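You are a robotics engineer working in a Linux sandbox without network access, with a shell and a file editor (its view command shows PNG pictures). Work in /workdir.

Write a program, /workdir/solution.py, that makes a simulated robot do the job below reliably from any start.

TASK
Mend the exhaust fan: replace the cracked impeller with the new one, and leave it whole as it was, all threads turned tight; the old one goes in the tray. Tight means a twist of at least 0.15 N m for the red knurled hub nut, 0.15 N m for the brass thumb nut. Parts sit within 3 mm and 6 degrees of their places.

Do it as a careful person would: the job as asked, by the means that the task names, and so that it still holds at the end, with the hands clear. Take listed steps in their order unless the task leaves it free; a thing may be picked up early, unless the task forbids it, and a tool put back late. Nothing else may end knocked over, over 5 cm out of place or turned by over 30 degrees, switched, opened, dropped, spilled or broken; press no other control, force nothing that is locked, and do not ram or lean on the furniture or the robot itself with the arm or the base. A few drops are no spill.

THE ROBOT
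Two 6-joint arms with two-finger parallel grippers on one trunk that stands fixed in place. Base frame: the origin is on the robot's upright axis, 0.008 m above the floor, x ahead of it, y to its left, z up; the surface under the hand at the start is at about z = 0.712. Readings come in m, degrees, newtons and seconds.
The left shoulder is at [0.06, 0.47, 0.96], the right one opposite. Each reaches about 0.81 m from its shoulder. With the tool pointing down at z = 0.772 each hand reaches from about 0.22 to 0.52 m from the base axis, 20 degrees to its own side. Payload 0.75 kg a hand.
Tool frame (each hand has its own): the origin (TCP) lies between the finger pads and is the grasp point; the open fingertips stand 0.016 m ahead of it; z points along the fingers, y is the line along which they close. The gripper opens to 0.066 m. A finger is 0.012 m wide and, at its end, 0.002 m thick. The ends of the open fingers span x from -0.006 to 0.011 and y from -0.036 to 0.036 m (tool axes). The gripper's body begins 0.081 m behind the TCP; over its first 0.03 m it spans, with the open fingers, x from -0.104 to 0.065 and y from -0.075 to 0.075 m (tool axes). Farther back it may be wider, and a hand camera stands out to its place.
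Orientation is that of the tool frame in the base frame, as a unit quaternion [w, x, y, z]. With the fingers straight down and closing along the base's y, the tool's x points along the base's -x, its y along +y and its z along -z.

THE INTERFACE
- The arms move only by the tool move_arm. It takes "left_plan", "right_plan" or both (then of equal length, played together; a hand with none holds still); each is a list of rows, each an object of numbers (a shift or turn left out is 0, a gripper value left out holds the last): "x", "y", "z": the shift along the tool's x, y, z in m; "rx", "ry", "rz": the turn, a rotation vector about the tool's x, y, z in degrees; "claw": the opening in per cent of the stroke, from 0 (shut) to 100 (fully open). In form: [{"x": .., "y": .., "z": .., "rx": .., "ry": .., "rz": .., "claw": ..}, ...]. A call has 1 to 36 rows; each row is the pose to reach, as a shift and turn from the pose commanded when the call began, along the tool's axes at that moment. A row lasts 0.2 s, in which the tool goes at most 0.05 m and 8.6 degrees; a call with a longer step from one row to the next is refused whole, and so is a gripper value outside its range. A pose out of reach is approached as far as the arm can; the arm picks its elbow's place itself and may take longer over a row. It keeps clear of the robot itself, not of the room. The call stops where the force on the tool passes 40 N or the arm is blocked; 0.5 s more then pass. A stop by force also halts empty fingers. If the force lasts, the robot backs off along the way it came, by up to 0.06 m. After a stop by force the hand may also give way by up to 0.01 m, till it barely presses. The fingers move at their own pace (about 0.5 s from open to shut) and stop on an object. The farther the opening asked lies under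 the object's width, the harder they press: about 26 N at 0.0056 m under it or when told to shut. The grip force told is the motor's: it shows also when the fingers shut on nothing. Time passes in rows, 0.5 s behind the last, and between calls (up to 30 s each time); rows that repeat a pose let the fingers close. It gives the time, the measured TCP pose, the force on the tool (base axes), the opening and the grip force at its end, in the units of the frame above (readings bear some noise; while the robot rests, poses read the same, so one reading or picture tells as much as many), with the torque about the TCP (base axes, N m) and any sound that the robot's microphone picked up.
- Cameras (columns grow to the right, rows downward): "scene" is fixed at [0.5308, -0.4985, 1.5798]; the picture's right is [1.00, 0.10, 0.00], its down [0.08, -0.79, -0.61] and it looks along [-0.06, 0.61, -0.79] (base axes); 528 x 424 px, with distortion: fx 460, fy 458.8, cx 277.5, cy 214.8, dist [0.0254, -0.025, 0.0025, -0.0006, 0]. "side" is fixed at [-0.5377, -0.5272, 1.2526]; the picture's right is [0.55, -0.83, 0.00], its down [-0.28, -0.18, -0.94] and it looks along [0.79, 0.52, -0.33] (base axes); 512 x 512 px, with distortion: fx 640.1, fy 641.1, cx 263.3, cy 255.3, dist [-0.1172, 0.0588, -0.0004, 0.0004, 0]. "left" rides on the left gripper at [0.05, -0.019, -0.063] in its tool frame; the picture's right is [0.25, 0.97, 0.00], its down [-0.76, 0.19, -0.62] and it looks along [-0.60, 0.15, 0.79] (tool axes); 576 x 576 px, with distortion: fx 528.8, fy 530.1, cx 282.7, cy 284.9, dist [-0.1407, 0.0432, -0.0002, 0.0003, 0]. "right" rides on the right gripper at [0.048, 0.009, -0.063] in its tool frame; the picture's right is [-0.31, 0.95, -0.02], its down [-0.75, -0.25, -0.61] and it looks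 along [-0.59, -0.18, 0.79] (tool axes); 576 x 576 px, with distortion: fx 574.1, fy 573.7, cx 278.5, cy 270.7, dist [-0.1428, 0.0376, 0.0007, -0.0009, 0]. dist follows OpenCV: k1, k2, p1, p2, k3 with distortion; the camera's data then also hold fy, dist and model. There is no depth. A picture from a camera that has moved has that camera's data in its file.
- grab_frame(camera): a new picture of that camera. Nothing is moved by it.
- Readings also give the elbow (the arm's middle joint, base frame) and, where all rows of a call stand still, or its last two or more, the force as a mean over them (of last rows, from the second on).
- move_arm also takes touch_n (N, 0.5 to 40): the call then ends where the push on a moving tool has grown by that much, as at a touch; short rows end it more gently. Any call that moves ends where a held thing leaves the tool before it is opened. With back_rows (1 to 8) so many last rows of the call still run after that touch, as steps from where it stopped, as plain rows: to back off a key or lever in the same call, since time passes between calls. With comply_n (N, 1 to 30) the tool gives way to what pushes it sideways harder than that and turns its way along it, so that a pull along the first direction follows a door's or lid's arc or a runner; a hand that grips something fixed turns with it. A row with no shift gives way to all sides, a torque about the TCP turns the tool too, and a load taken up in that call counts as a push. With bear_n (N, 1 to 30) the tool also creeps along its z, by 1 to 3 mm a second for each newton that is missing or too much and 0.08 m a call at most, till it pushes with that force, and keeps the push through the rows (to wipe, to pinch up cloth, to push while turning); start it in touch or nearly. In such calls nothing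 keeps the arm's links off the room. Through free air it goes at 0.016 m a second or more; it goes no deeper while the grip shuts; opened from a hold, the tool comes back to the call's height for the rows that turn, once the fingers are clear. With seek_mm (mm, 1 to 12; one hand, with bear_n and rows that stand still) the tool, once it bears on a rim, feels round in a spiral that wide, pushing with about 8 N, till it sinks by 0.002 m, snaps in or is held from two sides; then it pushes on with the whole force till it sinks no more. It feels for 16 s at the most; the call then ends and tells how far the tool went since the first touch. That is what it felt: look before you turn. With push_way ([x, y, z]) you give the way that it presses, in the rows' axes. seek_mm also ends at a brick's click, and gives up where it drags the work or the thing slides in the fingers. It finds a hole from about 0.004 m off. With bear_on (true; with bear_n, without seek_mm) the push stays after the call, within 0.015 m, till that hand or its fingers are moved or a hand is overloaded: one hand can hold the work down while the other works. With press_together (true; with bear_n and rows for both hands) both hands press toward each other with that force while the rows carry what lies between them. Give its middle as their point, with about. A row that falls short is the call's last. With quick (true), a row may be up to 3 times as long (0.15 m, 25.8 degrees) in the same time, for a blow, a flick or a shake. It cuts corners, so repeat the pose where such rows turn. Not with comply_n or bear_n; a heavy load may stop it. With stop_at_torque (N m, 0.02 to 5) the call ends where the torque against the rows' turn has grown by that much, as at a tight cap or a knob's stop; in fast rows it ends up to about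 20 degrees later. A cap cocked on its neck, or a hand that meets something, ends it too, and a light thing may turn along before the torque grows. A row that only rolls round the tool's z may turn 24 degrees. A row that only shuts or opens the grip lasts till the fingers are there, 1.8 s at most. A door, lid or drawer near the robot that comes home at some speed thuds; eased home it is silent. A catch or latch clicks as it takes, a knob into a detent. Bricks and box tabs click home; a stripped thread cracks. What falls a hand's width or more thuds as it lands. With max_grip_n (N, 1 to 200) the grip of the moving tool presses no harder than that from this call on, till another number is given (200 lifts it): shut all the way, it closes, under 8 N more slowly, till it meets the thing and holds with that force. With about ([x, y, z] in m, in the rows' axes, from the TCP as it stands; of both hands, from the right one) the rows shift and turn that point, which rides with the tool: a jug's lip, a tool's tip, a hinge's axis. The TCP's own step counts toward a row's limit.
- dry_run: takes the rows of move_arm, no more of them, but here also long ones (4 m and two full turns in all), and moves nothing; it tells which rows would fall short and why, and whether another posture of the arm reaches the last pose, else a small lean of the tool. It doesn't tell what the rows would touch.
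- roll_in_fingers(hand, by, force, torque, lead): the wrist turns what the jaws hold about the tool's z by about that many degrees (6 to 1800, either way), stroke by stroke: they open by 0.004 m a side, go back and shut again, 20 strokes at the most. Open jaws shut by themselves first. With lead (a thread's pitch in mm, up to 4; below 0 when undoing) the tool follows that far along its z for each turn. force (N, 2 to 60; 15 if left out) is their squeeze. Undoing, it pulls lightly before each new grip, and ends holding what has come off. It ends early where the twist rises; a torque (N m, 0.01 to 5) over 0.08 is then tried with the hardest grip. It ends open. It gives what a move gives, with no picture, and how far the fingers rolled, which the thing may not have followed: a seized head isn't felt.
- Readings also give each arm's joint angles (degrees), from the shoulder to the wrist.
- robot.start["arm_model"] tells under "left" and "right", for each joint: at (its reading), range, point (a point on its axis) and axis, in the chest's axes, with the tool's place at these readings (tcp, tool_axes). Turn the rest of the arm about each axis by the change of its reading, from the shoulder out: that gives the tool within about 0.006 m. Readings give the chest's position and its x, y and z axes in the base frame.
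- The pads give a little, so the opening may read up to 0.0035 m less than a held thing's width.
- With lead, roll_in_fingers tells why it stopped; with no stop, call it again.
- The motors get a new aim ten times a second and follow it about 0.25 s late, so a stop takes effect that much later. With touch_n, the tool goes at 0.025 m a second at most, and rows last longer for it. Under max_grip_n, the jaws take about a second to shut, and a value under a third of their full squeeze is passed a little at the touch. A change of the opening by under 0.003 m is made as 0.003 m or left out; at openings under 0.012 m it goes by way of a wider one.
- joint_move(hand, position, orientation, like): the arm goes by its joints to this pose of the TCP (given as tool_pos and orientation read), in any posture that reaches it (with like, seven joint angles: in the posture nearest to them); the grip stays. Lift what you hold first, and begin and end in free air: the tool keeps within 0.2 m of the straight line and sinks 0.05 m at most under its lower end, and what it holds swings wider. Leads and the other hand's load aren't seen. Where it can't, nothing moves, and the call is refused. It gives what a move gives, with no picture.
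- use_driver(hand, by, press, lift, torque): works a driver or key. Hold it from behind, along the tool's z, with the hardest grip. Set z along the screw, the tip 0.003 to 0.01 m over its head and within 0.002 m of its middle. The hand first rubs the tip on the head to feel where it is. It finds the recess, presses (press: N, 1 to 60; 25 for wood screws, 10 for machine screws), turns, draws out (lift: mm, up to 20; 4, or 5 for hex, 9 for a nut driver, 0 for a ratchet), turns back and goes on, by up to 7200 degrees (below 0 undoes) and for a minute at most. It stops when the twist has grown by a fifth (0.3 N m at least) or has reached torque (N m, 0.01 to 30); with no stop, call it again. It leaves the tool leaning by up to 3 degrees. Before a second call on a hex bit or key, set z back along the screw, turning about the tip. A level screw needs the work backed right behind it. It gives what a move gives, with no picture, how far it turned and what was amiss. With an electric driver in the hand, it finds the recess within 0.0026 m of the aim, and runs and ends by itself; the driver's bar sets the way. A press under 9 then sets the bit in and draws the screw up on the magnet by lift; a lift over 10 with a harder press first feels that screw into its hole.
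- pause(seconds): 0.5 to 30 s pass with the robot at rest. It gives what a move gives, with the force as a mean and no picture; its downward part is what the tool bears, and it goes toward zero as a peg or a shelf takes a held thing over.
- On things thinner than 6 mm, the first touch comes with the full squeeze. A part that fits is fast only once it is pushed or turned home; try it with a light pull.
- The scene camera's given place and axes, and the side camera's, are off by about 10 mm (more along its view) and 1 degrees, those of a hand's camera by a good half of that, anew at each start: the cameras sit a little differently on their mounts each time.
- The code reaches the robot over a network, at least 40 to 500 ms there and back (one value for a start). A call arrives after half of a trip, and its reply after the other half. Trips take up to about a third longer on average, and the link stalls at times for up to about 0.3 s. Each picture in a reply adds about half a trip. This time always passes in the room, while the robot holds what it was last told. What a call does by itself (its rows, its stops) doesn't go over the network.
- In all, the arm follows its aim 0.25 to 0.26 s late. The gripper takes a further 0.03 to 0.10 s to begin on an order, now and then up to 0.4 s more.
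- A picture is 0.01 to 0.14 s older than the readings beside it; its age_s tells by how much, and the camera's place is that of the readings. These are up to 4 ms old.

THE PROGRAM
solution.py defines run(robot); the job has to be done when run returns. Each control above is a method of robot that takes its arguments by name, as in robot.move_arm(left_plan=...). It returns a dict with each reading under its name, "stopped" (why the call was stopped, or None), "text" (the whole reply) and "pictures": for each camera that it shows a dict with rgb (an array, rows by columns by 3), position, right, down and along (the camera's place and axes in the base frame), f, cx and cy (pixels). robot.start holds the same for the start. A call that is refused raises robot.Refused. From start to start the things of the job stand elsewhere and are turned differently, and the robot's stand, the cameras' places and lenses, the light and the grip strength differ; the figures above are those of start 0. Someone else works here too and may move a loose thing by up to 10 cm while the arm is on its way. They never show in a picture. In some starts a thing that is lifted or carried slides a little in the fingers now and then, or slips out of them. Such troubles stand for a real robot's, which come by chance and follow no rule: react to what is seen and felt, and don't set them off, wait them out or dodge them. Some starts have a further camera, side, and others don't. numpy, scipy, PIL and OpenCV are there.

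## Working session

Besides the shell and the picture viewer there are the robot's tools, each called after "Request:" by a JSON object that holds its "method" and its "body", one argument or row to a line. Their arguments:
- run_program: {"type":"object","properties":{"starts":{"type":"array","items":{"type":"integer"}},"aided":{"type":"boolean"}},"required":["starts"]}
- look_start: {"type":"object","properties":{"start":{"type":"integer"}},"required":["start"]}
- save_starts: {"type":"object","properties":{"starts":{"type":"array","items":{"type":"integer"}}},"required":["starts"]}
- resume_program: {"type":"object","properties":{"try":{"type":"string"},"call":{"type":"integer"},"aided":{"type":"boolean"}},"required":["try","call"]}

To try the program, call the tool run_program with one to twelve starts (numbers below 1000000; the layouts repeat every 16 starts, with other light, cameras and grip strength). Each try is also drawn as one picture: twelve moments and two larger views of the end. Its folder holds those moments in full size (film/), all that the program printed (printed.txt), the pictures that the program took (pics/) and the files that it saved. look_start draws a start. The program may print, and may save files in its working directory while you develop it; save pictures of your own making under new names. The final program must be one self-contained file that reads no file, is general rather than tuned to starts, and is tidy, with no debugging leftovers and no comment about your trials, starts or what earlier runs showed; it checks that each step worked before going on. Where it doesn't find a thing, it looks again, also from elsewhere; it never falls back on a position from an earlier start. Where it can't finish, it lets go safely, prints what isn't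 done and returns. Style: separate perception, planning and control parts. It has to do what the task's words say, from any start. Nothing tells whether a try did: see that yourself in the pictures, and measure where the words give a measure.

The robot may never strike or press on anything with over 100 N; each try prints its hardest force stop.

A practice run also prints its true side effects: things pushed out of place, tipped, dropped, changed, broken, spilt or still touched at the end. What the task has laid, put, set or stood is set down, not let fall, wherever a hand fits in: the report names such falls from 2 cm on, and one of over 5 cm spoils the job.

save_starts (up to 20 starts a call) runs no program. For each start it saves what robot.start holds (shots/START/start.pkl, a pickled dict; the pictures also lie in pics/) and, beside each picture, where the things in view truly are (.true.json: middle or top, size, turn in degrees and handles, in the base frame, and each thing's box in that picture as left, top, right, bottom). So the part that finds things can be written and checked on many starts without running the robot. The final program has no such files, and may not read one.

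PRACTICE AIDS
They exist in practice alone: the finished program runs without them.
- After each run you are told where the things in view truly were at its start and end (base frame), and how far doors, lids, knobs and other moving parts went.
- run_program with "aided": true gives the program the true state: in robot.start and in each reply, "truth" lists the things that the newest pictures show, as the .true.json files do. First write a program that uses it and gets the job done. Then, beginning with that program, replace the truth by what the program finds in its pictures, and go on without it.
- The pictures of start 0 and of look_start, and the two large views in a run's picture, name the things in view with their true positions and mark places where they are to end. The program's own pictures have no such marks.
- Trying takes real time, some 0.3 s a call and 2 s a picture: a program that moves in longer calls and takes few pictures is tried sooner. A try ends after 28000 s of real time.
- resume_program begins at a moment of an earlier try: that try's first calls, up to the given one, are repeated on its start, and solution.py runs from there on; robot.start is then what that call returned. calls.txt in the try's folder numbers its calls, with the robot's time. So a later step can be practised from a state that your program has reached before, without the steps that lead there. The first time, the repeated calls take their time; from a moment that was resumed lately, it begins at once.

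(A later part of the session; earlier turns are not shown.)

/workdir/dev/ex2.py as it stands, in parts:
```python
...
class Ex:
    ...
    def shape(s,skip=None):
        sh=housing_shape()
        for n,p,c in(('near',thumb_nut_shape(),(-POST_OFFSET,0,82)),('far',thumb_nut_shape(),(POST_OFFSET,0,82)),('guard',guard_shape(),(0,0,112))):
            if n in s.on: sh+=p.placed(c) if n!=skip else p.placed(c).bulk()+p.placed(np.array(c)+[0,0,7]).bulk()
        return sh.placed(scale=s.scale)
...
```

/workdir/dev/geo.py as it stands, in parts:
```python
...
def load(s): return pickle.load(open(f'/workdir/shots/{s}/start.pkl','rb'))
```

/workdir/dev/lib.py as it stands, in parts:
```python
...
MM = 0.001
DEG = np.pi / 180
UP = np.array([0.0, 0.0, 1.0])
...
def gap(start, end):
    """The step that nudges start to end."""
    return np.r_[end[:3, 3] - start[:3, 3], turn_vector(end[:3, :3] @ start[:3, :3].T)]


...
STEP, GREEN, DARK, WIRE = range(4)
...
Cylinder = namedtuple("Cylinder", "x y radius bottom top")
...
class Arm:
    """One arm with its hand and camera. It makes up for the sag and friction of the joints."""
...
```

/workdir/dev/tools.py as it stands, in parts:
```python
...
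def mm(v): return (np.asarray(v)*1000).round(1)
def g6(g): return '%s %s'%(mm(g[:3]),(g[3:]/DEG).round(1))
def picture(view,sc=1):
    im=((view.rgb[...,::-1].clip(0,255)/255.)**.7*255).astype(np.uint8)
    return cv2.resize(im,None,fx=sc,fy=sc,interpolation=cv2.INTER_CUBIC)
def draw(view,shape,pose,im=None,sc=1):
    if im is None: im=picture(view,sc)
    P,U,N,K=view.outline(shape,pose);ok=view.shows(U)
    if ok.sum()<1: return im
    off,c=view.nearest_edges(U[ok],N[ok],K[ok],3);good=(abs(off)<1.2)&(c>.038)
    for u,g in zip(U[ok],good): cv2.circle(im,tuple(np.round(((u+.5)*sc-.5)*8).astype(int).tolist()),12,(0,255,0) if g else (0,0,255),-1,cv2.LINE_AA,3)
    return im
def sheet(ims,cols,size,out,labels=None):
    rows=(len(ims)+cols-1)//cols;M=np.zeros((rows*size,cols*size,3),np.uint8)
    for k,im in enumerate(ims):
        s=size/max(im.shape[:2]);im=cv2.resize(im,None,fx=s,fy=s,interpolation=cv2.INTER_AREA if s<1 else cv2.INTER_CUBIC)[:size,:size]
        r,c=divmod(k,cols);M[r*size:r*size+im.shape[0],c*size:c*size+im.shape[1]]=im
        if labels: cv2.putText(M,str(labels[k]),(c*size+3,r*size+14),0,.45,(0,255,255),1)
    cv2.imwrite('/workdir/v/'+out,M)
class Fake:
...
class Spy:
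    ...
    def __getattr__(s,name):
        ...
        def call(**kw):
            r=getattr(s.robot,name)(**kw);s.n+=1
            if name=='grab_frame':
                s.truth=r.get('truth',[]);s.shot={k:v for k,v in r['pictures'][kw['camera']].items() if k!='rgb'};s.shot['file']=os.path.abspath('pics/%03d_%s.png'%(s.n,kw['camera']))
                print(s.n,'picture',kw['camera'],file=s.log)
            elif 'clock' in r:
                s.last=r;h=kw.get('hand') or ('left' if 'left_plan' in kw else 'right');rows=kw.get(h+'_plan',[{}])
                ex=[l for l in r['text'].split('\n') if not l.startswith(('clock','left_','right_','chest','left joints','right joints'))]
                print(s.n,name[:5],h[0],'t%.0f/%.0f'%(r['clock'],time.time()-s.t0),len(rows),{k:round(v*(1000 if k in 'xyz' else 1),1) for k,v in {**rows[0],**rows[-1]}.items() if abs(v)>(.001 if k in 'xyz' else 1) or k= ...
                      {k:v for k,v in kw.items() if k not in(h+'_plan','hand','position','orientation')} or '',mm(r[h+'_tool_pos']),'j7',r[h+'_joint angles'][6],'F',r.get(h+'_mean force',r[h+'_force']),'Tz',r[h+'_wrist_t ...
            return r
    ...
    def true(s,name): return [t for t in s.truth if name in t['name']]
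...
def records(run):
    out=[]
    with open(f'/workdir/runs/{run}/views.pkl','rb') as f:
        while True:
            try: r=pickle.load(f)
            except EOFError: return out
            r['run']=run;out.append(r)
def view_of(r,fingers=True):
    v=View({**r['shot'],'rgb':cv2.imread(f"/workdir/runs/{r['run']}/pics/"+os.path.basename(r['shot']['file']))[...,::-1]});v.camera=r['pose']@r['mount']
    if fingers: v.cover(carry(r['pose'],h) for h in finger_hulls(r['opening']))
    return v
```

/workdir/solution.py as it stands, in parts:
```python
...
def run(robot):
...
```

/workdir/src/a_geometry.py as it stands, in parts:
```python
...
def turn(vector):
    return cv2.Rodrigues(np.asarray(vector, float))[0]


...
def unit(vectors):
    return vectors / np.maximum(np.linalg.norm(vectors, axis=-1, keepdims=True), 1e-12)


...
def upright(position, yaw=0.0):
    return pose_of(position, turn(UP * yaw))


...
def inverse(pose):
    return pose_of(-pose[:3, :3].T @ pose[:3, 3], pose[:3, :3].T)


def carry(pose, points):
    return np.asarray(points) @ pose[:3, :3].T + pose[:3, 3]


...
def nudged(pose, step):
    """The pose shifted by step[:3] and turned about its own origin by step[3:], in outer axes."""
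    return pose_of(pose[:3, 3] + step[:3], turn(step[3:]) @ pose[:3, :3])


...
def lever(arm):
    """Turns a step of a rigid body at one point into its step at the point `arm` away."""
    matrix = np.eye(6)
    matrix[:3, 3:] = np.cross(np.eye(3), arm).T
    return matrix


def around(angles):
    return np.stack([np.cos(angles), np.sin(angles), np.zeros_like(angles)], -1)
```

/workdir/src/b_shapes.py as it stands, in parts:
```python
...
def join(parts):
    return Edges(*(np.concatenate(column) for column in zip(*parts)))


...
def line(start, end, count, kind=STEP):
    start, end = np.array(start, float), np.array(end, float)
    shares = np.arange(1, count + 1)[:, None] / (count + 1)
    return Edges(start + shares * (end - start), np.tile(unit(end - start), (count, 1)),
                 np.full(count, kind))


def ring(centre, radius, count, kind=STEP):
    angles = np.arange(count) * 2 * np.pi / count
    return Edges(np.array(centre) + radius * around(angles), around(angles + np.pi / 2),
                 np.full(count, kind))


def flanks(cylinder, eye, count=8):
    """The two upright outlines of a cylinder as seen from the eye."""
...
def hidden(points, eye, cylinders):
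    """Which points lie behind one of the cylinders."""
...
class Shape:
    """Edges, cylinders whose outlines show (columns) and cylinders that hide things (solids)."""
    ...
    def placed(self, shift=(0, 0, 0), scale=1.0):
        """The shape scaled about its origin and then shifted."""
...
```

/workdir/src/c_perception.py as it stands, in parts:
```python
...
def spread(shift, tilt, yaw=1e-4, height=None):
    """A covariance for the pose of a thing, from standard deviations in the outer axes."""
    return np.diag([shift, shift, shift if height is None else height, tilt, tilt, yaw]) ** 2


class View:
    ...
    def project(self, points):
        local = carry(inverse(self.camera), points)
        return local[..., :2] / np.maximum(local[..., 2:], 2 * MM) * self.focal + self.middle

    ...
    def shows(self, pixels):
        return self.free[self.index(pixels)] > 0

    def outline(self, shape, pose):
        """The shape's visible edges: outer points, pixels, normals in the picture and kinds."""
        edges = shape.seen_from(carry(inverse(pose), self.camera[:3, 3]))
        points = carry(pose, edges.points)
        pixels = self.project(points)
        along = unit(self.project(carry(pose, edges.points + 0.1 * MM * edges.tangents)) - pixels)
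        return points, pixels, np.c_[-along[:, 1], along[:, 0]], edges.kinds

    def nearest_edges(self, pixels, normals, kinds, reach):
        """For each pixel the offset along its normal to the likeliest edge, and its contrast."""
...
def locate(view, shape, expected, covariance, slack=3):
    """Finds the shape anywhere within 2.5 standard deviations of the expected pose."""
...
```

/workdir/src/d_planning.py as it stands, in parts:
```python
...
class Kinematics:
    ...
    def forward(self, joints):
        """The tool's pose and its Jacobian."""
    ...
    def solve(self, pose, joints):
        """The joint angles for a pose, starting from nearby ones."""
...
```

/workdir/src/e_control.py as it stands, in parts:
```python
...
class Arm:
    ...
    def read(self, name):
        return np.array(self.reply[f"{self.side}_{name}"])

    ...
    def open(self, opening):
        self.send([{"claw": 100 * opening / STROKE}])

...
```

```bash
cd /workdir; cut -c1-200 runs/011_start6/out.txt | head -150
```

```text
2 move miss [-1.3 -0.4 -2.1] [-0.3  0.2 -0. ] sag [-0.06 -0.07 -0.12  0.03  0.02 -0.1 ]
mount [ 56.    3.6 -64.7] (np.float64(0.9240506329113924), np.int64(73))
4 move miss [-0.1  0.2 -0.1] [0.1 0.2 0.3] sag [-0.03 -0.13 -0.06 -0.05 -0.07  0.12]
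6 move miss [-0.8  2.4 -0.9] [ 0.2  0.2 -0. ] sag [ 0.13  0.06 -0.16  0.03 -0.02  0.13]
mount [ 48.  -15.  -55.9] (np.float64(0.9285714285714286), np.int64(78))
8   fan [-11.4 -11.3   0.4] [-2.7  2.4  0.9] 0.91 103
skew [ 2.742 -2.372 -0.928]
9 move miss [ 0.9  0.1 -0.2] [-0.  -0.1 -0.3] sag [ 0.13 -0.01 -0.12  0.01  0.05  0.28]
10   fan [10.8 -6.   4. ] [-0.8 -1.7  0.8] 0.94 205
skew [ 3.572 -0.694 -0.986]
11 move miss [-2.6  0.1 -0.2] [0.1 0.3 0.1] sag [-0.01  0.11 -0.25  0.02 -0.08  0.08]
12   fan [-9.2  7.6 -1. ] [ 1.1  1.4 -0.2] 0.94 205
skew [ 2.483 -2.115 -0.935]
13 move miss [ 1.2 -1.5  1.5] [-0.1 -0.1 -0. ] sag [-0.02  0.07 -0.03  0.07 -0.18  0.03]
14   fan [-4.4 10.9  0.4] [1.1 1.1 0.2] 0.92 119
skew [ 1.429 -3.269 -0.89 ]
15 move miss [ 1.1  0.8 -1.7] [ 0.  -0.1  0.2] sag [ 0.06 -0.03 -0.07  0.11  0.02 -0.02]
16   fan [ 3.9 -9.  -0.1] [-0.6 -1.3 -0.1] 0.68 98
skew [ 2.047 -2.01  -0.924]
19 move miss [-0.7 -2.3  1.3] [-0.1 -0.2 -0.1] sag [-0.15  0.07 -0.06  0.13  0.03 -0.21]
20   fan [-2.3 -1.3 -0. ] [-0.2  0.6 -0.1] 0.74 84
skew [ 2.224 -2.643 -0.916]
22 move miss [-0.3  1.4 -0.8] [ 0.1  0.3 -0. ] sag [-0.04  0.01 -0.08  0.1  -0.05 -0.06]
23   fan [ 3.1 -1.2 -0.1] [-0.5 -0.8  0.1] 0.48 59
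skew [ 2.224 -2.643 -0.916]
24 move miss [ 1.6 -1.5  1.2] [-0.1 -0.3 -0.1] sag [-0.14  0.    0.08  0.11 -0.05 -0.15]
25   fan [ 4.1 -1.6  1.5] [-0.4 -0.8  0.1] 0.95 179
26 move miss [-0.5  0.3  0.4] [-0.2  0.1  0.3] sag [-0.03  0.07  0.06 -0.07 -0.12 -0.04]
27   disc [286.8 372.5 805.9] in tool [-0.5  2.2 28.4] 0.96 50
29   disc [285.4 373.2 805.7] in tool [-0.6 -2.2 28.7] 0.96 50
30 move miss [ 1.3  0.3 -1.3] [-0.  -0.2 -0.1] sag [ 0.04 -0.1   0.09 -0.08  0.09  0.11]
31   disc [285.8 373.5 806. ] in tool [-0.9  0.   2.4] 1.0 52
      brass.nut [287, 372, 788, 805] y-87 t0; brass.nut [432, 240, 788, 805] y-87 t0; green.fan [360, 306, 725, 805] y-87 t0; cracked.impeller [360, 303, 756, 785] y-87 t0
   Tz [ 0.17 -0.09 -0.12] -164.59167941631458
   Tz [-0.18 -0.11 -0.04] -160.82497192856914
   Tz [ 0.19 -0.12 -0.06] -157.75652294191775
   Tz [-0.1  -0.11 -0.05] -154.55080536786465
37 stroke w 0.024 [ 0.04 -0.21 -0.03] None
39   disc [285.5 373.3 806.6] in tool [0.6 1.  2.2] 1.0 49
      brass.nut [287, 372, 789, 806] y-111 t0; brass.nut [432, 240, 788, 805] y-87 t0; green.fan [360, 306, 725, 805] y-87 t0; cracked.impeller [360, 303, 756, 785] y-87 t0
41 stroke w 0.0231 [ 0.07 -0.04  0.  ] None
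43   disc [285.5 373.2 807.6] in tool [1.  1.2 4.1] 0.98 48
      brass.nut [287, 372, 790, 807] y-146 t0; brass.nut [432, 240, 788, 805] y-87 t0; green.fan [360, 306, 725, 805] y-87 t0; cracked.impeller [360, 303, 756, 785] y-87 t0
45 stroke w 0.0242 [ 0.05 -0.16 -0.04] None
47   disc [284.6 373.4 808.4] in tool [0.5 0.9 3.4] 1.0 50
      brass.nut [286, 372, 791, 808] y180 t0; brass.nut [432, 241, 788, 805] y-87 t0; green.fan [359, 306, 725, 805] y-87 t0; cracked.impeller [359, 303, 756, 785] y-87 t0
48 stroke w 0.0246 [-0.02 -0.1  -0.04] None
50   disc [283.6 373.8 809.4] in tool [0.2 0.6 3. ] 1.0 51
      brass.nut [286, 373, 792, 809] y151 t0; brass.nut [431, 241, 788, 805] y-87 t0; green.fan [358, 307, 725, 805] y-87 t0; cracked.impeller [358, 304, 756, 785] y-87 t0
51 stroke w 0.0231 [-0.05 -0.14  0.  ] None
53   disc [284.  373.9 810.3] in tool [ 0.5 -0.   2.5] 1.0 52
      brass.nut [285, 373, 793, 809] y123 t0; brass.nut [431, 242, 788, 805] y-87 t0; green.fan [358, 307, 725, 805] y-87 t0; cracked.impeller [358, 304, 756, 785] y-87 t0
54 stroke w 0.0231 [ 0.06 -0.02 -0.09] None
56   disc [283.2 374.2 811. ] in tool [-1.  -0.2  2.7] 0.98 51
      brass.nut [285, 373, 794, 810] y78 t0; brass.nut [430, 242, 788, 805] y-87 t0; green.fan [358, 308, 725, 805] y-87 t0; cracked.impeller [358, 304, 756, 785] y-87 t0
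57 stroke w 0.0231 [-0.05  0.14  0.  ] None
59   disc [283.1 373.7 812. ] in tool [-1.1  0.9  2.3] 1.0 52
      brass.nut [285, 373, 795, 811] y32 t0; brass.nut [430, 242, 788, 805] y-87 t0; green.fan [358, 307, 725, 805] y-87 t0; cracked.impeller [358, 304, 756, 785] y-87 t0
61 stroke w 0.024 [ 0.03  0.03 -0.01] None
SAVED 62
63   disc [283.4 373.8 812.8] in tool [-2.1  0.2  4.2] 1.0 52
66 settle 3 [0.5 0.3 0.3] [ 0.  -0.2  0.1]
w 0.0229
70 move miss [-1.8  0.3 -1.3] [0.2 0.3 0.1] sag [ 0.05  0.1   0.07  0.16  0.   -0.14]
      brass.nut [282, 373, 802, 818] y1 t1; brass.nut [430, 243, 788, 805] y-87 t0; green.fan [357, 308, 725, 805] y-87 t0 [ 0.1  0.3 -1.5]
72 move miss [-1.7  0.9 -1.6] [ 0.2  0.4 -0.1] sag [ 0.07 -0.03  0.    0.17 -0.03 -0.05]
      brass.nut [282, 374, 813, 830] y1 t1; brass.nut [430, 243, 788, 805] y-87 t0; green.fan [357, 308, 725, 805] y-87 t0 [-0.2  0.4 -1.6]
74 move miss [-0.8 -0.1  0.6] [-0.1  0.2 -0. ] sag [ 0.1   0.02  0.02  0.07 -0.21  0.04]
      brass.nut [283, 374, 825, 842] y1 t0; brass.nut [430, 243, 788, 805] y-87 t0; green.fan [357, 308, 725, 805] y-87 t0 [-0.3  0.1 -0.9]
76 move miss [-0.8  0.2 -1.3] [0.2 0.1 0. ] sag [ 0.   -0.06 -0.06  0.2  -0.12 -0.13]
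78 move miss [-0.5 -1.5 -0.8] [-0.1 -0.2  0.1] sag [-0.11 -0.08 -0.18  0.03  0.11 -0.12]
80 move miss [ 1.2 -0.7  1.9] [-0.1  0.1 -0. ] sag [-0.11 -0.08 -0.18  0.03  0.11 -0.12]
      brass.nut [320, 473, 725, 742] y21 t0; brass.nut [430, 243, 788, 805] y-87 t0 [-5.4  0.6 11.8] 0.0229
83 move miss [2.4 1.9 1.1] [-0.1 -0.4 -0.2] sag [ 0.13 -0.03 -0.06 -0.09  0.11  0.3 ]
      brass.nut [320, 473, 725, 742] y21 t0; brass.nut [430, 243, 788, 805] y-87 t0
85 move miss [-0.2 -0.6  0.1] [ 0.1  0.3 -0. ] sag [ 0.02 -0.1   0.02 -0.02 -0.04  0.16]
SAVED 86
87 move miss [-1.3  1.2  0.5] [ 0.1 -0.1  0.2] sag [ 0.03  0.08 -0.21  0.02  0.02  0.06]
88   fan [-6.   2.7  0.7] [-0.   0.7  0.3] 0.56 85
89 move miss [-0.6  0.3  0.3] [ 0. -0. -0.] sag [ 0.02  0.15 -0.3   0.06  0.05  0.05]
90   disc [430.2 245.3 806. ] in tool [-0.6  0.9 28. ] 0.98 51
92   disc [428.9 245.9 805.9] in tool [-1.5 -1.1 28.4] 0.96 50
93 move miss [-0.5 -1.3  1.1] [-0.3 -0.  -0.1] sag [-0.03  0.23 -0.32 -0.08  0.06  0.15]
94   disc [429.  245.8 806.4] in tool [ 0.2 -1.3  4.6] 0.98 51
      brass.nut [320, 473, 725, 742] y21 t0; brass.nut [430, 243, 788, 805] y-87 t0; green.fan [357, 308, 725, 805] y-87 t0; cracked.impeller [357, 305, 756, 785] y-87 t0
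   Tz [ 0.11  0.14 -0.11] -162.77418931363633
   Tz [ 0.29  0.18 -0.07] -160.30751020137822
   Tz [ 0.19 -0.04 -0.09] -157.5385565874242
   Tz [-0.05  0.03 -0.08] -153.6704797107743
101 stroke w 0.0227 [-0.15 -0.09 -0.02] None
103   disc [427.9 245.3 806.9] in tool [-1.   1.2  3. ] 0.96 48
      brass.nut [320, 473, 725, 742] y21 t0; brass.nut [429, 242, 789, 806] y-113 t0; green.fan [356, 307, 725, 805] y-87 t0; cracked.impeller [356, 304, 756, 785] y-87 t0
105 stroke w 0.0231 [-0.1  -0.02  0.01] None
107   disc [427.3 245.5 807.8] in tool [-1.8  0.4  2.8] 1.0 52
      brass.nut [320, 473, 725, 742] y21 t0; brass.nut [428, 243, 790, 807] y-156 t0; green.fan [355, 308, 725, 805] y-87 t0; cracked.impeller [356, 305, 756, 785] y-87 t0
109 stroke w 0.0231 [ 0.01  0.05 -0.06] None
111   disc [426.4 245.9 808.6] in tool [-1.3  0.3  1.8] 0.94 49
      brass.nut [320, 473, 725, 742] y21 t0; brass.nut [427, 243, 791, 808] y158 t0; green.fan [355, 309, 725, 805] y-87 t0; cracked.impeller [355, 305, 756, 785] y-87 t0
113 stroke w 0.0231 [-0.04 -0.16 -0.05] None
115   disc [425.7 246.7 809.7] in tool [-0.6 -0.3  3.3] 1.0 52
      brass.nut [320, 473, 725, 742] y21 t0; brass.nut [427, 244, 792, 808] y114 t0; green.fan [354, 309, 725, 805] y-87 t0; cracked.impeller [354, 306, 756, 785] y-87 t0
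116 stroke w 0.0242 [-0.07 -0.13 -0.02] None
118   disc [425.6 246.6 810.5] in tool [-1.1  0.   3. ] 0.94 49
      brass.nut [320, 473, 725, 742] y21 t0; brass.nut [427, 244, 793, 809] y80 t0; green.fan [354, 309, 725, 805] y-87 t0; cracked.impeller [354, 306, 756, 785] y-87 t0
119 stroke w 0.0246 [ 0.02  0.   -0.07] None
121   disc [425.6 246.4 811.3] in tool [-0.4 -0.2  2.3] 0.96 50
      brass.nut [320, 473, 725, 742] y21 t0; brass.nut [427, 244, 794, 810] y50 t0; green.fan [354, 309, 725, 805] y-87 t0; cracked.impeller [354, 306, 756, 785] y-87 t0
122 stroke w 0.0231 [-0.09  0.   -0.02] None
124   disc [425.4 246.4 812.2] in tool [-1.1  0.   1.8] 0.98 51
      brass.nut [320, 473, 725, 742] y21 t0; brass.nut [427, 244, 795, 811] y21 t0; green.fan [354, 309, 725, 805] y-87 t0; cracked.impeller [354, 306, 756, 785] y-87 t0
126 stroke w 0.0231 [-0.01  0.    0.02] None
SAVED 127
128   disc [425.9 247.5 813.2] in tool [-0.6  0.4  3.5] 0.98 51
128 settle 0 [-0.7 -0.1 -0.5] [0.2 0.3 0. ]
w 0.0242
132 move miss [-0.7  0.6 -0.7] [0.3 0.3 0. ] sag [ 0.04 -0.16 -0.14 -0.04  0.28  0.19]
      brass.nut [320, 473, 725, 742] y21 t0; brass.nut [425, 245, 802, 819] y-20 t0; green.fan [353, 310, 725, 805] y-87 t0 [ 0.  -0.2 -0.4]
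134 move miss [-0.1 -0.5  1.4] [-0.1 -0.1  0.1] sag [ 0.03 -0.06 -0.15 -0.08  0.27  0.14]
      brass.nut [320, 473, 725, 742] y21 t0; brass.nut [425, 244, 816, 833] y-20 t0; green.fan [353, 310, 725, 805] y-87 t0 [ 2.2 -1.2 -1.1]
136 move miss [-1.1  0.5 -1.9] [0.2 0.2 0. ] sag [ 0.01 -0.14 -0.25 -0.06  0.31  0.12]
      brass.nut [320, 473, 725, 742] y21 t0; brass.nut [425, 246, 823, 840] y-20 t0; green.fan [353, 310, 725, 805] y-87 t0 [-1.2  0.5 -1.9]
138 move miss [-1.4  1.3 -0.8] [0.3 0.3 0.1] sag [ 0.01 -0.13 -0.34  0.01  0.21  0.03]
140 move miss [1.6 0.5 2. ] [-0.1 -0.1  0.2] sag [ 0.05 -0.   -0.19 -0.05 -0.02  0.03]
142 move miss [ 1.2 -0.2  2. ] [-0.  -0.2 -0.2] sag [ 0.05 -0.   -0.19 -0.05 -0.02  0.03]
      brass.nut [320, 473, 725, 742] y21 t0; brass.nut [321, 534, 725, 742] y22 t0 [-3.6 -3.   5. ] 0.0242
145 move miss [ 1.4 -0.1  0.2] [-0.1 -0.1 -0.3] sag [ 0.04 -0.03 -0.09 -0.14 -0.04  0.24]
      brass.nut [320, 473, 725, 742] y21 t0; brass.nut [321, 534, 725, 742] y22 t0
147 move miss [-0.9  0.1 -0.8] [ 0.  -0.   0.1] sag [ 0.06  0.   -0.21 -0.12  0.06  0.23]
SAVED 148
149 move miss [1.2 0.3 1.3] [0.2 0.  0.1] sag [ 0.08 -0.05  0.01 -0.02 -0.18  0.1 ]
150   fan [-2.7  1.2 -0. ] [ 0.  -0.3  0. ] 0.88 84
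151 move miss [-0.4 -0.7 -0.6] [-0.1 -0.1 -0.1] sag [ 0.02 -0.05 -0.06 -0.05 -0.05  0.14]
152   fan [0.4 1.5 0.5] [ 0.2 -0.2  0.2] 0.73 58
153 move miss [-0.1 -0.1  0.6] [-0.1 -0.2 -0.1] sag [-0.    0.06 -0.14 -0.03  0.04  0.16]
SAVED 153
154   disc [354.4 310.9 833.8] in tool [-1.6  1.7  7.3] 0.78 31
156 settle 2 [0.1 0.3 0.8] [0.1 0.1 0.1]
w 0.0295
160 move miss [-0.4  0.3 -1.9] [0.3 0.4 0. ] sag [ 0.03  0.21 -0.29 -0.08 -0.02  0.17]
      wire.guard [354, 311, 790, 842] y-42 t1; green.fan [353, 310, 725, 805] y-87 t0 [ 0.1 -0.4 -1.3]
162 move miss [ 0.7 -0.2 -2.6] [0.2 0.3 0. ] sag [ 0.02 -0.1  -0.15 -0.04 -0.02  0.14]
      wire.guard [355, 311, 800, 853] y-42 t1; green.fan [353, 310, 725, 805] y-87 t0 [ 1.   0.1 -2. ]
164 move miss [-0.2  0.8 -0.7] [0.3 0.  0. ] sag [ 0.01 -0.14 -0.18  0.1  -0.02  0.05]
      wire.guard [354, 312, 813, 865] y-42 t1; green.fan [353, 310, 725, 805] y-87 t0 [ 0.2  0.2 -2.1]
166 move miss [-0.1 -0.3  0.2] [-0.2 -0.1  0.3] sag [ 0.01 -0.09 -0.22  0.03  0.04 -0.04]
168 move miss [ 0.7 -1.3  1.4] [ 0.  -0.3 -0.1] sag [-0.08  0.04 -0.29  0.01  0.12 -0.05]
170 move miss [2.4 1.8 2.6] [ 0.1 -0.5 -0.1] sag [-0.08  0.04 -0.29  0.01  0.12 -0.05]
      wire.guard [451, 569, 724, 777] y-81 t1 [-0.3  0.  -0.6] 0.0295
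173 move miss [ 1.6  0.4 -2.3] [ 0.   0.  -0.2] sag [-0.09 -0.22 -0.1   0.03  0.18  0.04]
      wire.guard [451, 569, 724, 774] y-81 t0
```

```bash
cd /workdir && grep SAVED runs/011_*/out.txt | tr '\n' ' ' | sed 's/runs.011_//g;s/.out.txt:SAVED//g'; tail -1 runs/011_start6/calls.log; grep "move_ l" runs/011_start6/calls.log | tail -1 | cut -c1-60; python - <<'E'
import sys;sys.path.insert(0,'dev')
from tools import *
R=[r for r in records('011_start6') if r['tag']=='open']+[r for r in records('011_start3') if r['tag']=='open']
R=[R[i] for i in(0,1,3,5,7,8)]
sheet([picture(view_of(r)) for r in R],3,520,'a.png',[r['n'] for r in R])
E
```

```text
start11 60 start11 82 start11 125 start11 147 start11 152 start11 175 start11 186 start3 61 start3 83 start3 124 start3 149 start3 154 start3 179 start3 190 start6 62 start6 86 start6 127 start6 148 start6 153 start6 176 start6 187 187 picture left
186 move_ l t376/467 7 {'z': -42.9, 'rx': -1.0}  [349.1 312.[ WARN:0@0.230] global loadsave.cpp:275 findDecoder imread_('/workdir/runs/011_start6/pics/178_left.png'): can't open/read file: check file path/integrity
Traceback (most recent call last):
  File "<stdin>", line 5, in <module>
  File "/workdir/dev/tools.py", line 60, in view_of
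    v=View({**r['shot'],'rgb':cv2.imread(f"/workdir/runs/{r['run']}/pics/"+os.path.basename(r['shot']['file']))[...,::-1]});v.camera=r['pose']@r['mount']
                              ~~~~~~~~~~~~~~~~~~~~~~~~~~~~~~~~~~~~~~~~~~~~~~~~~~~~~~~~~~~~~~~~~~~~~~~~~~~~~~~~~^^^^^^^^^^
TypeError: 'NoneType' object is not subscriptable
```

View /workdir/v/a.png

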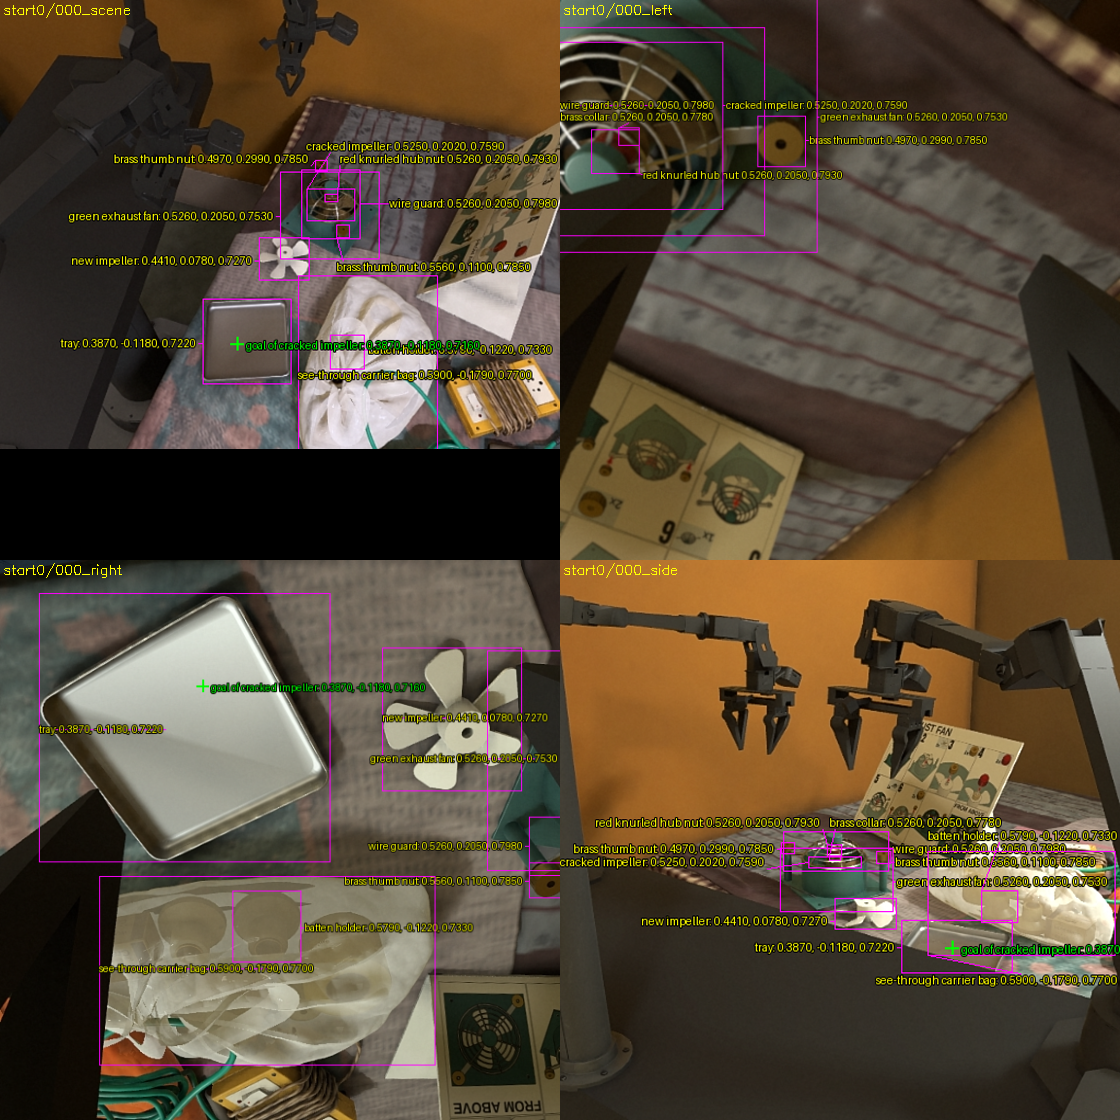

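```bash
cd /workdir && ls runs/011_start6/pics/*.png | xargs -n1 basename | tr '\n' ' ' | sed 's/_left.png//g'; echo; grep picture runs/011_start6/calls.log | cut -d' ' -f1 | tr '\n' ' '; tail -2 runs/011_start6/calls.txt; du -sh runs/011_start6; df -h . | tail -1
```

```text
000 000_right.png 000_scene.png 000_side.png 003_right.png 008 009 012 014 017 019 025 029 031 034 036 039 049 054 060 064 068 072 076 081 086 088 090 093 095 097 100 102 105 108 110 112 115 117 127 132 137 142 145 149 153 157 158 160 163 165 167 169 171 174 177 179 181 183 186 189 191 193 195 197 200 202 204 207 209 212 214 217 219 222 
3 7 8 10 12 14 16 20 23 25 27 29 31 39 43 47 50 53 56 59 63 67 69 71 73 75 77 79 81 84 86 88 90 92 94 103 107 111 115 118 121 124 128 129 131 133 135 137 139 141 143 146 148 150 152 154 157 159 161 163 165 167 169 171 174 176 178 180 183 185 187 186 376.3 s move_arm
187 376.6 s grab_frame
35M	runs/011_start6
/dev/vda        252G  2.0G   80G   3% /
```

```bash
cd /workdir && python - <<'E'
import glob,os
s=open('dev/tools.py').read()
s=s.replace("""s.shot['file']=os.path.abspath('pics/%03d_%s.png'%(s.n,kw['camera']))""","""os.makedirs('own',exist_ok=True);cv2.imwrite('own/%d.png'%s.n,r['pictures'][kw['camera']]['rgb'][...,::-1],[cv2.IMWRITE_PNG_COMPRESSION,1])""")
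s=s.replace("""f"/workdir/runs/{r['run']}/pics/"+os.path.basename(r['shot']['file'])""","""f"/workdir/runs/{r['run']}/own/{r['n']}.png\"""")
open('dev/tools.py','w').write(s)
for d in glob.glob('runs/011_*'):
    P=[p for p in sorted(glob.glob(d+'/pics/*.png')) if '/000_' not in p];N=[l.split()[0] for l in open(d+'/calls.log') if 'picture' in l];assert len(P)==len(N)
    os.makedirs(d+'/own',exist_ok=True)
    for p,n in zip(P,N): os.link(p,f'{d}/own/{n}.png')
E
python - <<'E'
import sys;sys.path.insert(0,'dev')
from tools import *
R=[r for r in records('011_start6') if r['tag']=='open']+[r for r in records('011_start3') if r['tag']=='open']
R=[R[i] for i in(0,1,3,5,7,8)]
sheet([picture(view_of(r)) for r in R],3,520,'a.png',[r['n'] for r in R])
E
```

```text
(no output)
```

View /workdir/v/a.png

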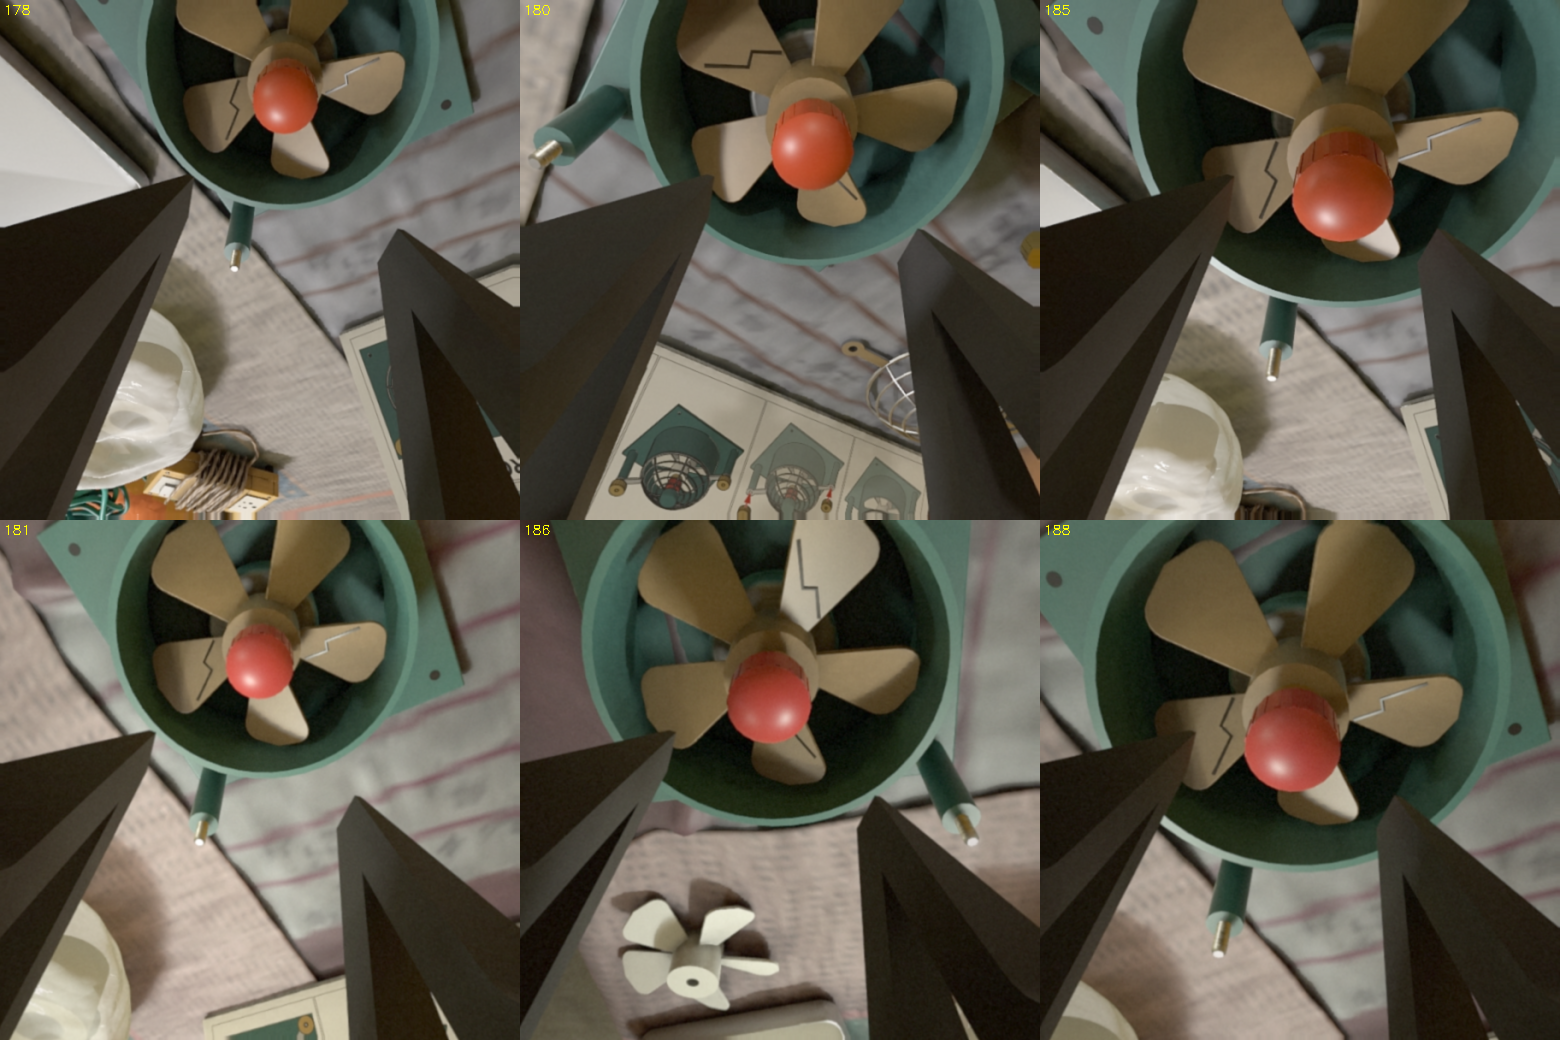

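```bash
cd /workdir && cat >> dev/tools.py <<'E'
def bundle(mk,P,free,items,rngs=(10,8,6,5,4,3,3,3),tilt=.05):
    """items: [view,pose,scale]; mk(P)->Shape in mm"""
    P=dict(P);n=len(free)
    def alledges(sh,eye): return join(sh.edges+[c.outline(eye) if hasattr(c,'outline') else flanks(c,eye) for c in sh.columns])
    for rng in rngs:
        Js=[];O=[];W=[]
        for i,(v,T,sc) in enumerate(items):
            eye=carry(inverse(T),v.camera[:3,3]);sh=mk(P).placed(scale=sc);e=alledges(sh,eye);X=carry(T,e.points);U=v.project(X)
            al=unit(v.project(carry(T,e.points+1e-4*e.tangents))-U);N=np.c_[-al[:,1],al[:,0]];ok=~hidden(e.points,eye,sh.solids)&v.shows(U)
            X,U,N=X[ok],U[ok],N[ok];off,st=v.nearest_edges(U,N,e.kinds[ok],rng)
            G=np.stack([((v.project(X+1e-5*a)-U)*N).sum(1)/1e-5 for a in np.eye(3)],1)
            J=np.zeros((len(U),n+6*len(items)));J[:,n+6*i:n+6*i+6]=np.c_[G*MM,np.cross(X-T[:3,3],G)*DEG]
            for j,k in enumerate(free):
                e2=alledges(mk({**P,k:P[k]+.01}).placed(scale=sc),eye);J[:,j]=((carry(T,e2.points[ok])-X)*G).sum(1)/.01
            Js.append(J);O.append(off);W.append(np.clip((st-.02)/.06,0,1))
        J=np.vstack(Js);off=np.concatenate(O);w0=np.concatenate(W);x=np.zeros(J.shape[1]);D=np.diag([.05]*n+[.05,.05,.05,tilt,tilt,.05]*len(items))
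        for c in(rng,rng*.6,rng*.35,rng*.3):
            w=w0/(1+((off-J@x)/c)**2)**2;H=(J.T*w)@J+D;x=np.linalg.solve(H,(J.T*w)@off)
        for j,k in enumerate(free):P[k]+=x[j]
        for i,it in enumerate(items): it[1]=nudged(it[1],x[n+6*i:n+6*i+6]*np.r_[[MM]*3,[DEG]*3])
    sd=np.sqrt(np.diag(np.linalg.inv(H)))
    print('med',np.median(abs(off-J@x)).round(2),' '.join(f'{k}={P[k]:.2f}({sd[j]:.2f})' for j,k in enumerate(free)))
    return P
E
cat > dev/t9.py <<'E'
from tools import *
from ex2 import Ex
for run in('011_start3','011_start6','011_start11'):
    R=records(run);st=pickle.load(open(f"/workdir/shots/{run.split('start')[1]}/start.pkl",'rb'));arm=Arm(Fake(st),'left');rows=[]
    for r in R:
        if r['tag'] not in('survey','look','open'):continue
        f=[t for t in r['truth'] if 'green' in t['name']][0];true=upright([*f['centre'][:2],f['foot_top_z'][0]],(f['yaw']+45)*DEG)
        e=Ex.__new__(Ex);e.on=r['on'];e.scale=r['scale'];v=view_of(r);A=lever(r['fan'][:3,3]-r['pose'][:3,3])
        fit=locate(v,e.shape(),r['fan'],A@spread(7*MM,3*DEG,3*DEG)@A.T,4)
        if fit.share<.6: continue
        tool=true@inverse(fit.pose)@r['pose'];g=gap(r['reading'],tool);rows.append((r,g))
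    Js=[arm.chain.forward(r['joints'])[1] for r,g in rows];W=np.r_[[1/MM]*3,[1/(.4*DEG)]*3]
    def design(r,J,kind):
        Rz=turn(UP*-r['joints'][0]);T=r['reading'];const=np.eye(6)[:,:3];cam=lever(-T[:3,:3]@r['mount'][:3,3])[:,3:]@T[:3,:3]
        return {'const':np.eye(6),'joints':np.c_[J,const],'joints+cam':np.c_[J,const,cam],'waist':np.c_[const,np.r_[np.zeros((3,3)),Rz]]}[kind]
    print(run)
    for kind in('const','waist','joints','joints+cam'):
        A=np.vstack([W[:,None]*design(r,J,kind) for (r,g),J in zip(rows,Js)]);b=np.concatenate([W*g for r,g in rows]);x=np.linalg.solve(A.T@A+np.eye(A.shape[1])*300,A.T@b);res=(b-A@x).reshape(-1,6)/W
        print(' ',kind,g6(res.std(0)),(x[:6]/DEG).round(1) if 'joi' in kind else '',mm(x[6:9]),(x[9:]/DEG).round(2))
    if run!='011_start3':
      for r,g in rows: print('   ',r['n'],(r['joints']/DEG).round(0),g6(g))
E
python dev/t9.py
```

```text
011_start3
  const [1.2 1.7 0.4] [0.5 0.6 0.4]  [] []
  waist [1.2 1.7 0.4] [0.4 0.5 0.4]  [] []
  joints [1.2 1.7 0.4] [0.5 0.6 0.1] [ 1.1  0.2 -1.1 -4.1  0.3 -2.6] [-5.3 -2.8 -5.6] []
  joints+cam [1.2 1.4 0.4] [0.4 0.3 0.1] [ 0.8  0.2 -1.1 -3.7  0.2 -3.4] [-6.5 -4.5 -5.6] [-0.71  0.11 -0.26]
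011_start6
  const [0.9 2.7 0.7] [0.5 0.6 0.3]  [] []
  waist [0.9 2.7 0.7] [0.2 0.2 0.3]  [] []
  joints [0.7 0.9 0.6] [0.2 0.2 0.2] [ 0.9  0.5 -1.1 -3.8 -0.4  1.2] [-8.2 -2.9 -2.2] []
  joints+cam [0.7 0.8 0.6] [0.2 0.2 0.2] [ 0.7  0.5 -1.  -3.7 -0.6  0.6] [-8.4 -3.7 -1.6] [-0.15  0.2  -0.36]
    8 [ 28.   0. 111.  -0.  70.  -0.] [2.1 0.2 0.2] [ 2.7 -2.4 -0.9]
    10 [ -10.  -10.  135.    3.   58. -101.] [-1.   4.7  1.2] [ 3.6 -0.7 -1.8]
    12 [ 27. -15. 140.   4.  55.   5.] [ 1.7  0.5 -1.2] [ 2.5 -2.1 -1.5]
    14 [ 53.   6. 116.   4.  58. 102.] [ 0.2 -7.2 -1.2] [ 1.5 -3.4 -1.7]
    16 [ 27.   8. 116.   3.  58. 126.] [ 1.7 -1.1 -1. ] [ 2.  -2.  -1.6]
    20 [  28.    7.  117.    3.   57. -113.] [ 2.1 -0.3 -0.9] [ 2.2 -2.7 -1.5]
    25 [ 21.  -9. 136.   4.  55.  -4.] [ 1.1  1.  -0.9] [ 2.6 -1.9 -1.7]
    150 [ 26.   6. 117.   4.  59. -15.] [ 0.7  0.2 -0.6] [ 2.6 -2.3 -2. ]
    152 [ 27.   8. 121.   4.  52. -16.] [ 0.7 -0.8 -1.1] [ 2.4 -2.1 -2.2]
    178 [ 27.   2. 117.   4.  62. -15.] [ 1.   0.5 -0.7] [ 2.7 -2.3 -1.8]
    187 [ 27.   5. 120.   4.  56. -16.] [-0.4  0.6 -0.8] [ 2.3 -2.6 -2. ]
011_start11
  const [0.8 1.  0.4] [0.2 0.4 0.2]  [] []
  waist [0.8 1.  0.4] [0.2 0.2 0.2]  [] []
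  joints [0.6 0.8 0.4] [0.2 0.2 0.1] [-1.  -0.1  0.2  2.8 -1.5 -0.7] [-5.2  3.2  0.4] []
  joints+cam [0.6 0.7 0.4] [0.2 0.2 0.1] [-1.1 -0.2  0.2  2.7 -1.5 -1.3] [-5.5  2.4  0.5] [ 0.1   0.01 -0.52]
    8 [36. 14. 94.  0. 72. -0.] [-2.7 -1.4  0.7] [-3.   0.6  1.2]
    10 [ 11.  -4. 131.  -4.  53. -77.] [-2.  -0.9  1.1] [-2.4 -0.8  2. ]
    12 [ 40.   2. 124.  -2.  57.  20.] [-4.  -2.5 -0.6] [-2.6  0.2  2. ]
    14 [ 58.  23.  93.  -1.  66. 107.] [-4.3 -0.4  0.9] [-2.7  1.2  1.4]
    16 [ 37.  20. 100.  -3.  61. 137.] [-2.4 -1.2  0.2] [-2.9  0.5  1.7]
    20 [  37.   21.   99.   -3.   62. -103.] [-1.9 -0.8  0.2] [-2.7  0.4  1.7]
    25 [ 34.   5. 122.  -3.  54.   2.] [-3.2 -1.6 -0.5] [-2.6  0.1  2. ]
    149 [ 37.  19. 100.  -3.  62.  -9.] [-2.6 -0.9  0.2] [-2.7  0.5  1.5]
    151 [ 37.  22. 102.  -3.  57.  -9.] [-2.6 -0.3 -0. ] [-2.6  0.4  1.8]
    177 [ 37.  17.  99.  -2.  65. -10.] [-3.7  0.2  0.2] [-3.1  0.1  1.5]
    179 [ 37.  21. 102.  -3.  59.  61.] [-3.3 -0.   0.1] [-3.1  0.2  1.6]
    182 [ 37.  21. 101.  -3.  59. -79.] [-1.5 -1.  -0.1] [-2.4  0.6  1.6]
    184 [ 37.  23. 103.  -3.  55.  -9.] [-3.1  1.   0.4] [-3.  -0.2  1.8]
    186 [ 37.  20. 100.  -3.  61.  -9.] [-3.7  1.1  0.3] [-3.2  0.1  1.6]
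```

```bash
cd /workdir && cat > dev/t10.py <<'E'
from tools import *
def mk(P):
    c=85*2**.5*around(np.arange(5)*np.pi/2)+P['th']*UP
    s=Shape([line(a,b,40,GREEN) for a,b in zip(c,c[1:])]+[ring((0,0,P['rz']),P['ro'],70),ring((0,0,P['rz']),P['ri'],70)],solids=[Cylinder(0,0,P['ro'],0,P['rz']),Cylinder(0,0,14,0,92)])
    for g in(-1,1):
        x=g*P['post'];s+=Shape([ring((0,g*P['hole'],P['th']),3,10),ring((x,0,P['pz']),P['pr'],16),ring((x,0,P['sz']),P['st'],8)],[Cylinder(x,0,P['pr'],8,55),Cylinder(x,0,P['sr'],63,74)],[Cylinder(x,0,P['pr'],0,P['pz']),Cylinder(x,0,P['sr'],0,76)])
    return s
P=dict(th=3,rz=61,ro=66,ri=63,post=100.3,hole=101,pz=61,pr=7.9,sz=78,st=2,sr=3)
items=[]
for run in('011_start3','011_start6','011_start11'):
    for r in records(run):
        if r['tag']!='open':continue
        v=view_of(r);A=lever(r['fan'][:3,3]-r['pose'][:3,3]);f=locate(v,mk(P).placed(scale=r['scale']),r['fan'],A@spread(3*MM,1*DEG,1*DEG)@A.T,4);items.append([v,f.pose,r['scale']])
for i in range(2):P=bundle(mk,P,['rz','ro','ri','post','hole','pz','pr','sz','st','sr'],items)
sheet([draw(v,mk(P).placed(scale=s),T) for v,T,s in [items[i] for i in(2,6,11)]],3,520,'a.png')
E
python dev/t10.py
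```

```text
med 0.18 rz=60.89(0.14) ro=66.25(0.06) ri=62.60(0.06) post=100.67(0.12) hole=100.98(0.06) pz=61.58(0.16) pr=7.88(0.03) sz=76.73(0.15) st=1.96(0.05) sr=2.77(0.03)
med 0.18 rz=60.89(0.13) ro=66.25(0.06) ri=62.60(0.05) post=100.67(0.11) hole=100.98(0.06) pz=61.58(0.16) pr=7.88(0.03) sz=76.72(0.15) st=1.96(0.05) sr=2.77(0.03)
```

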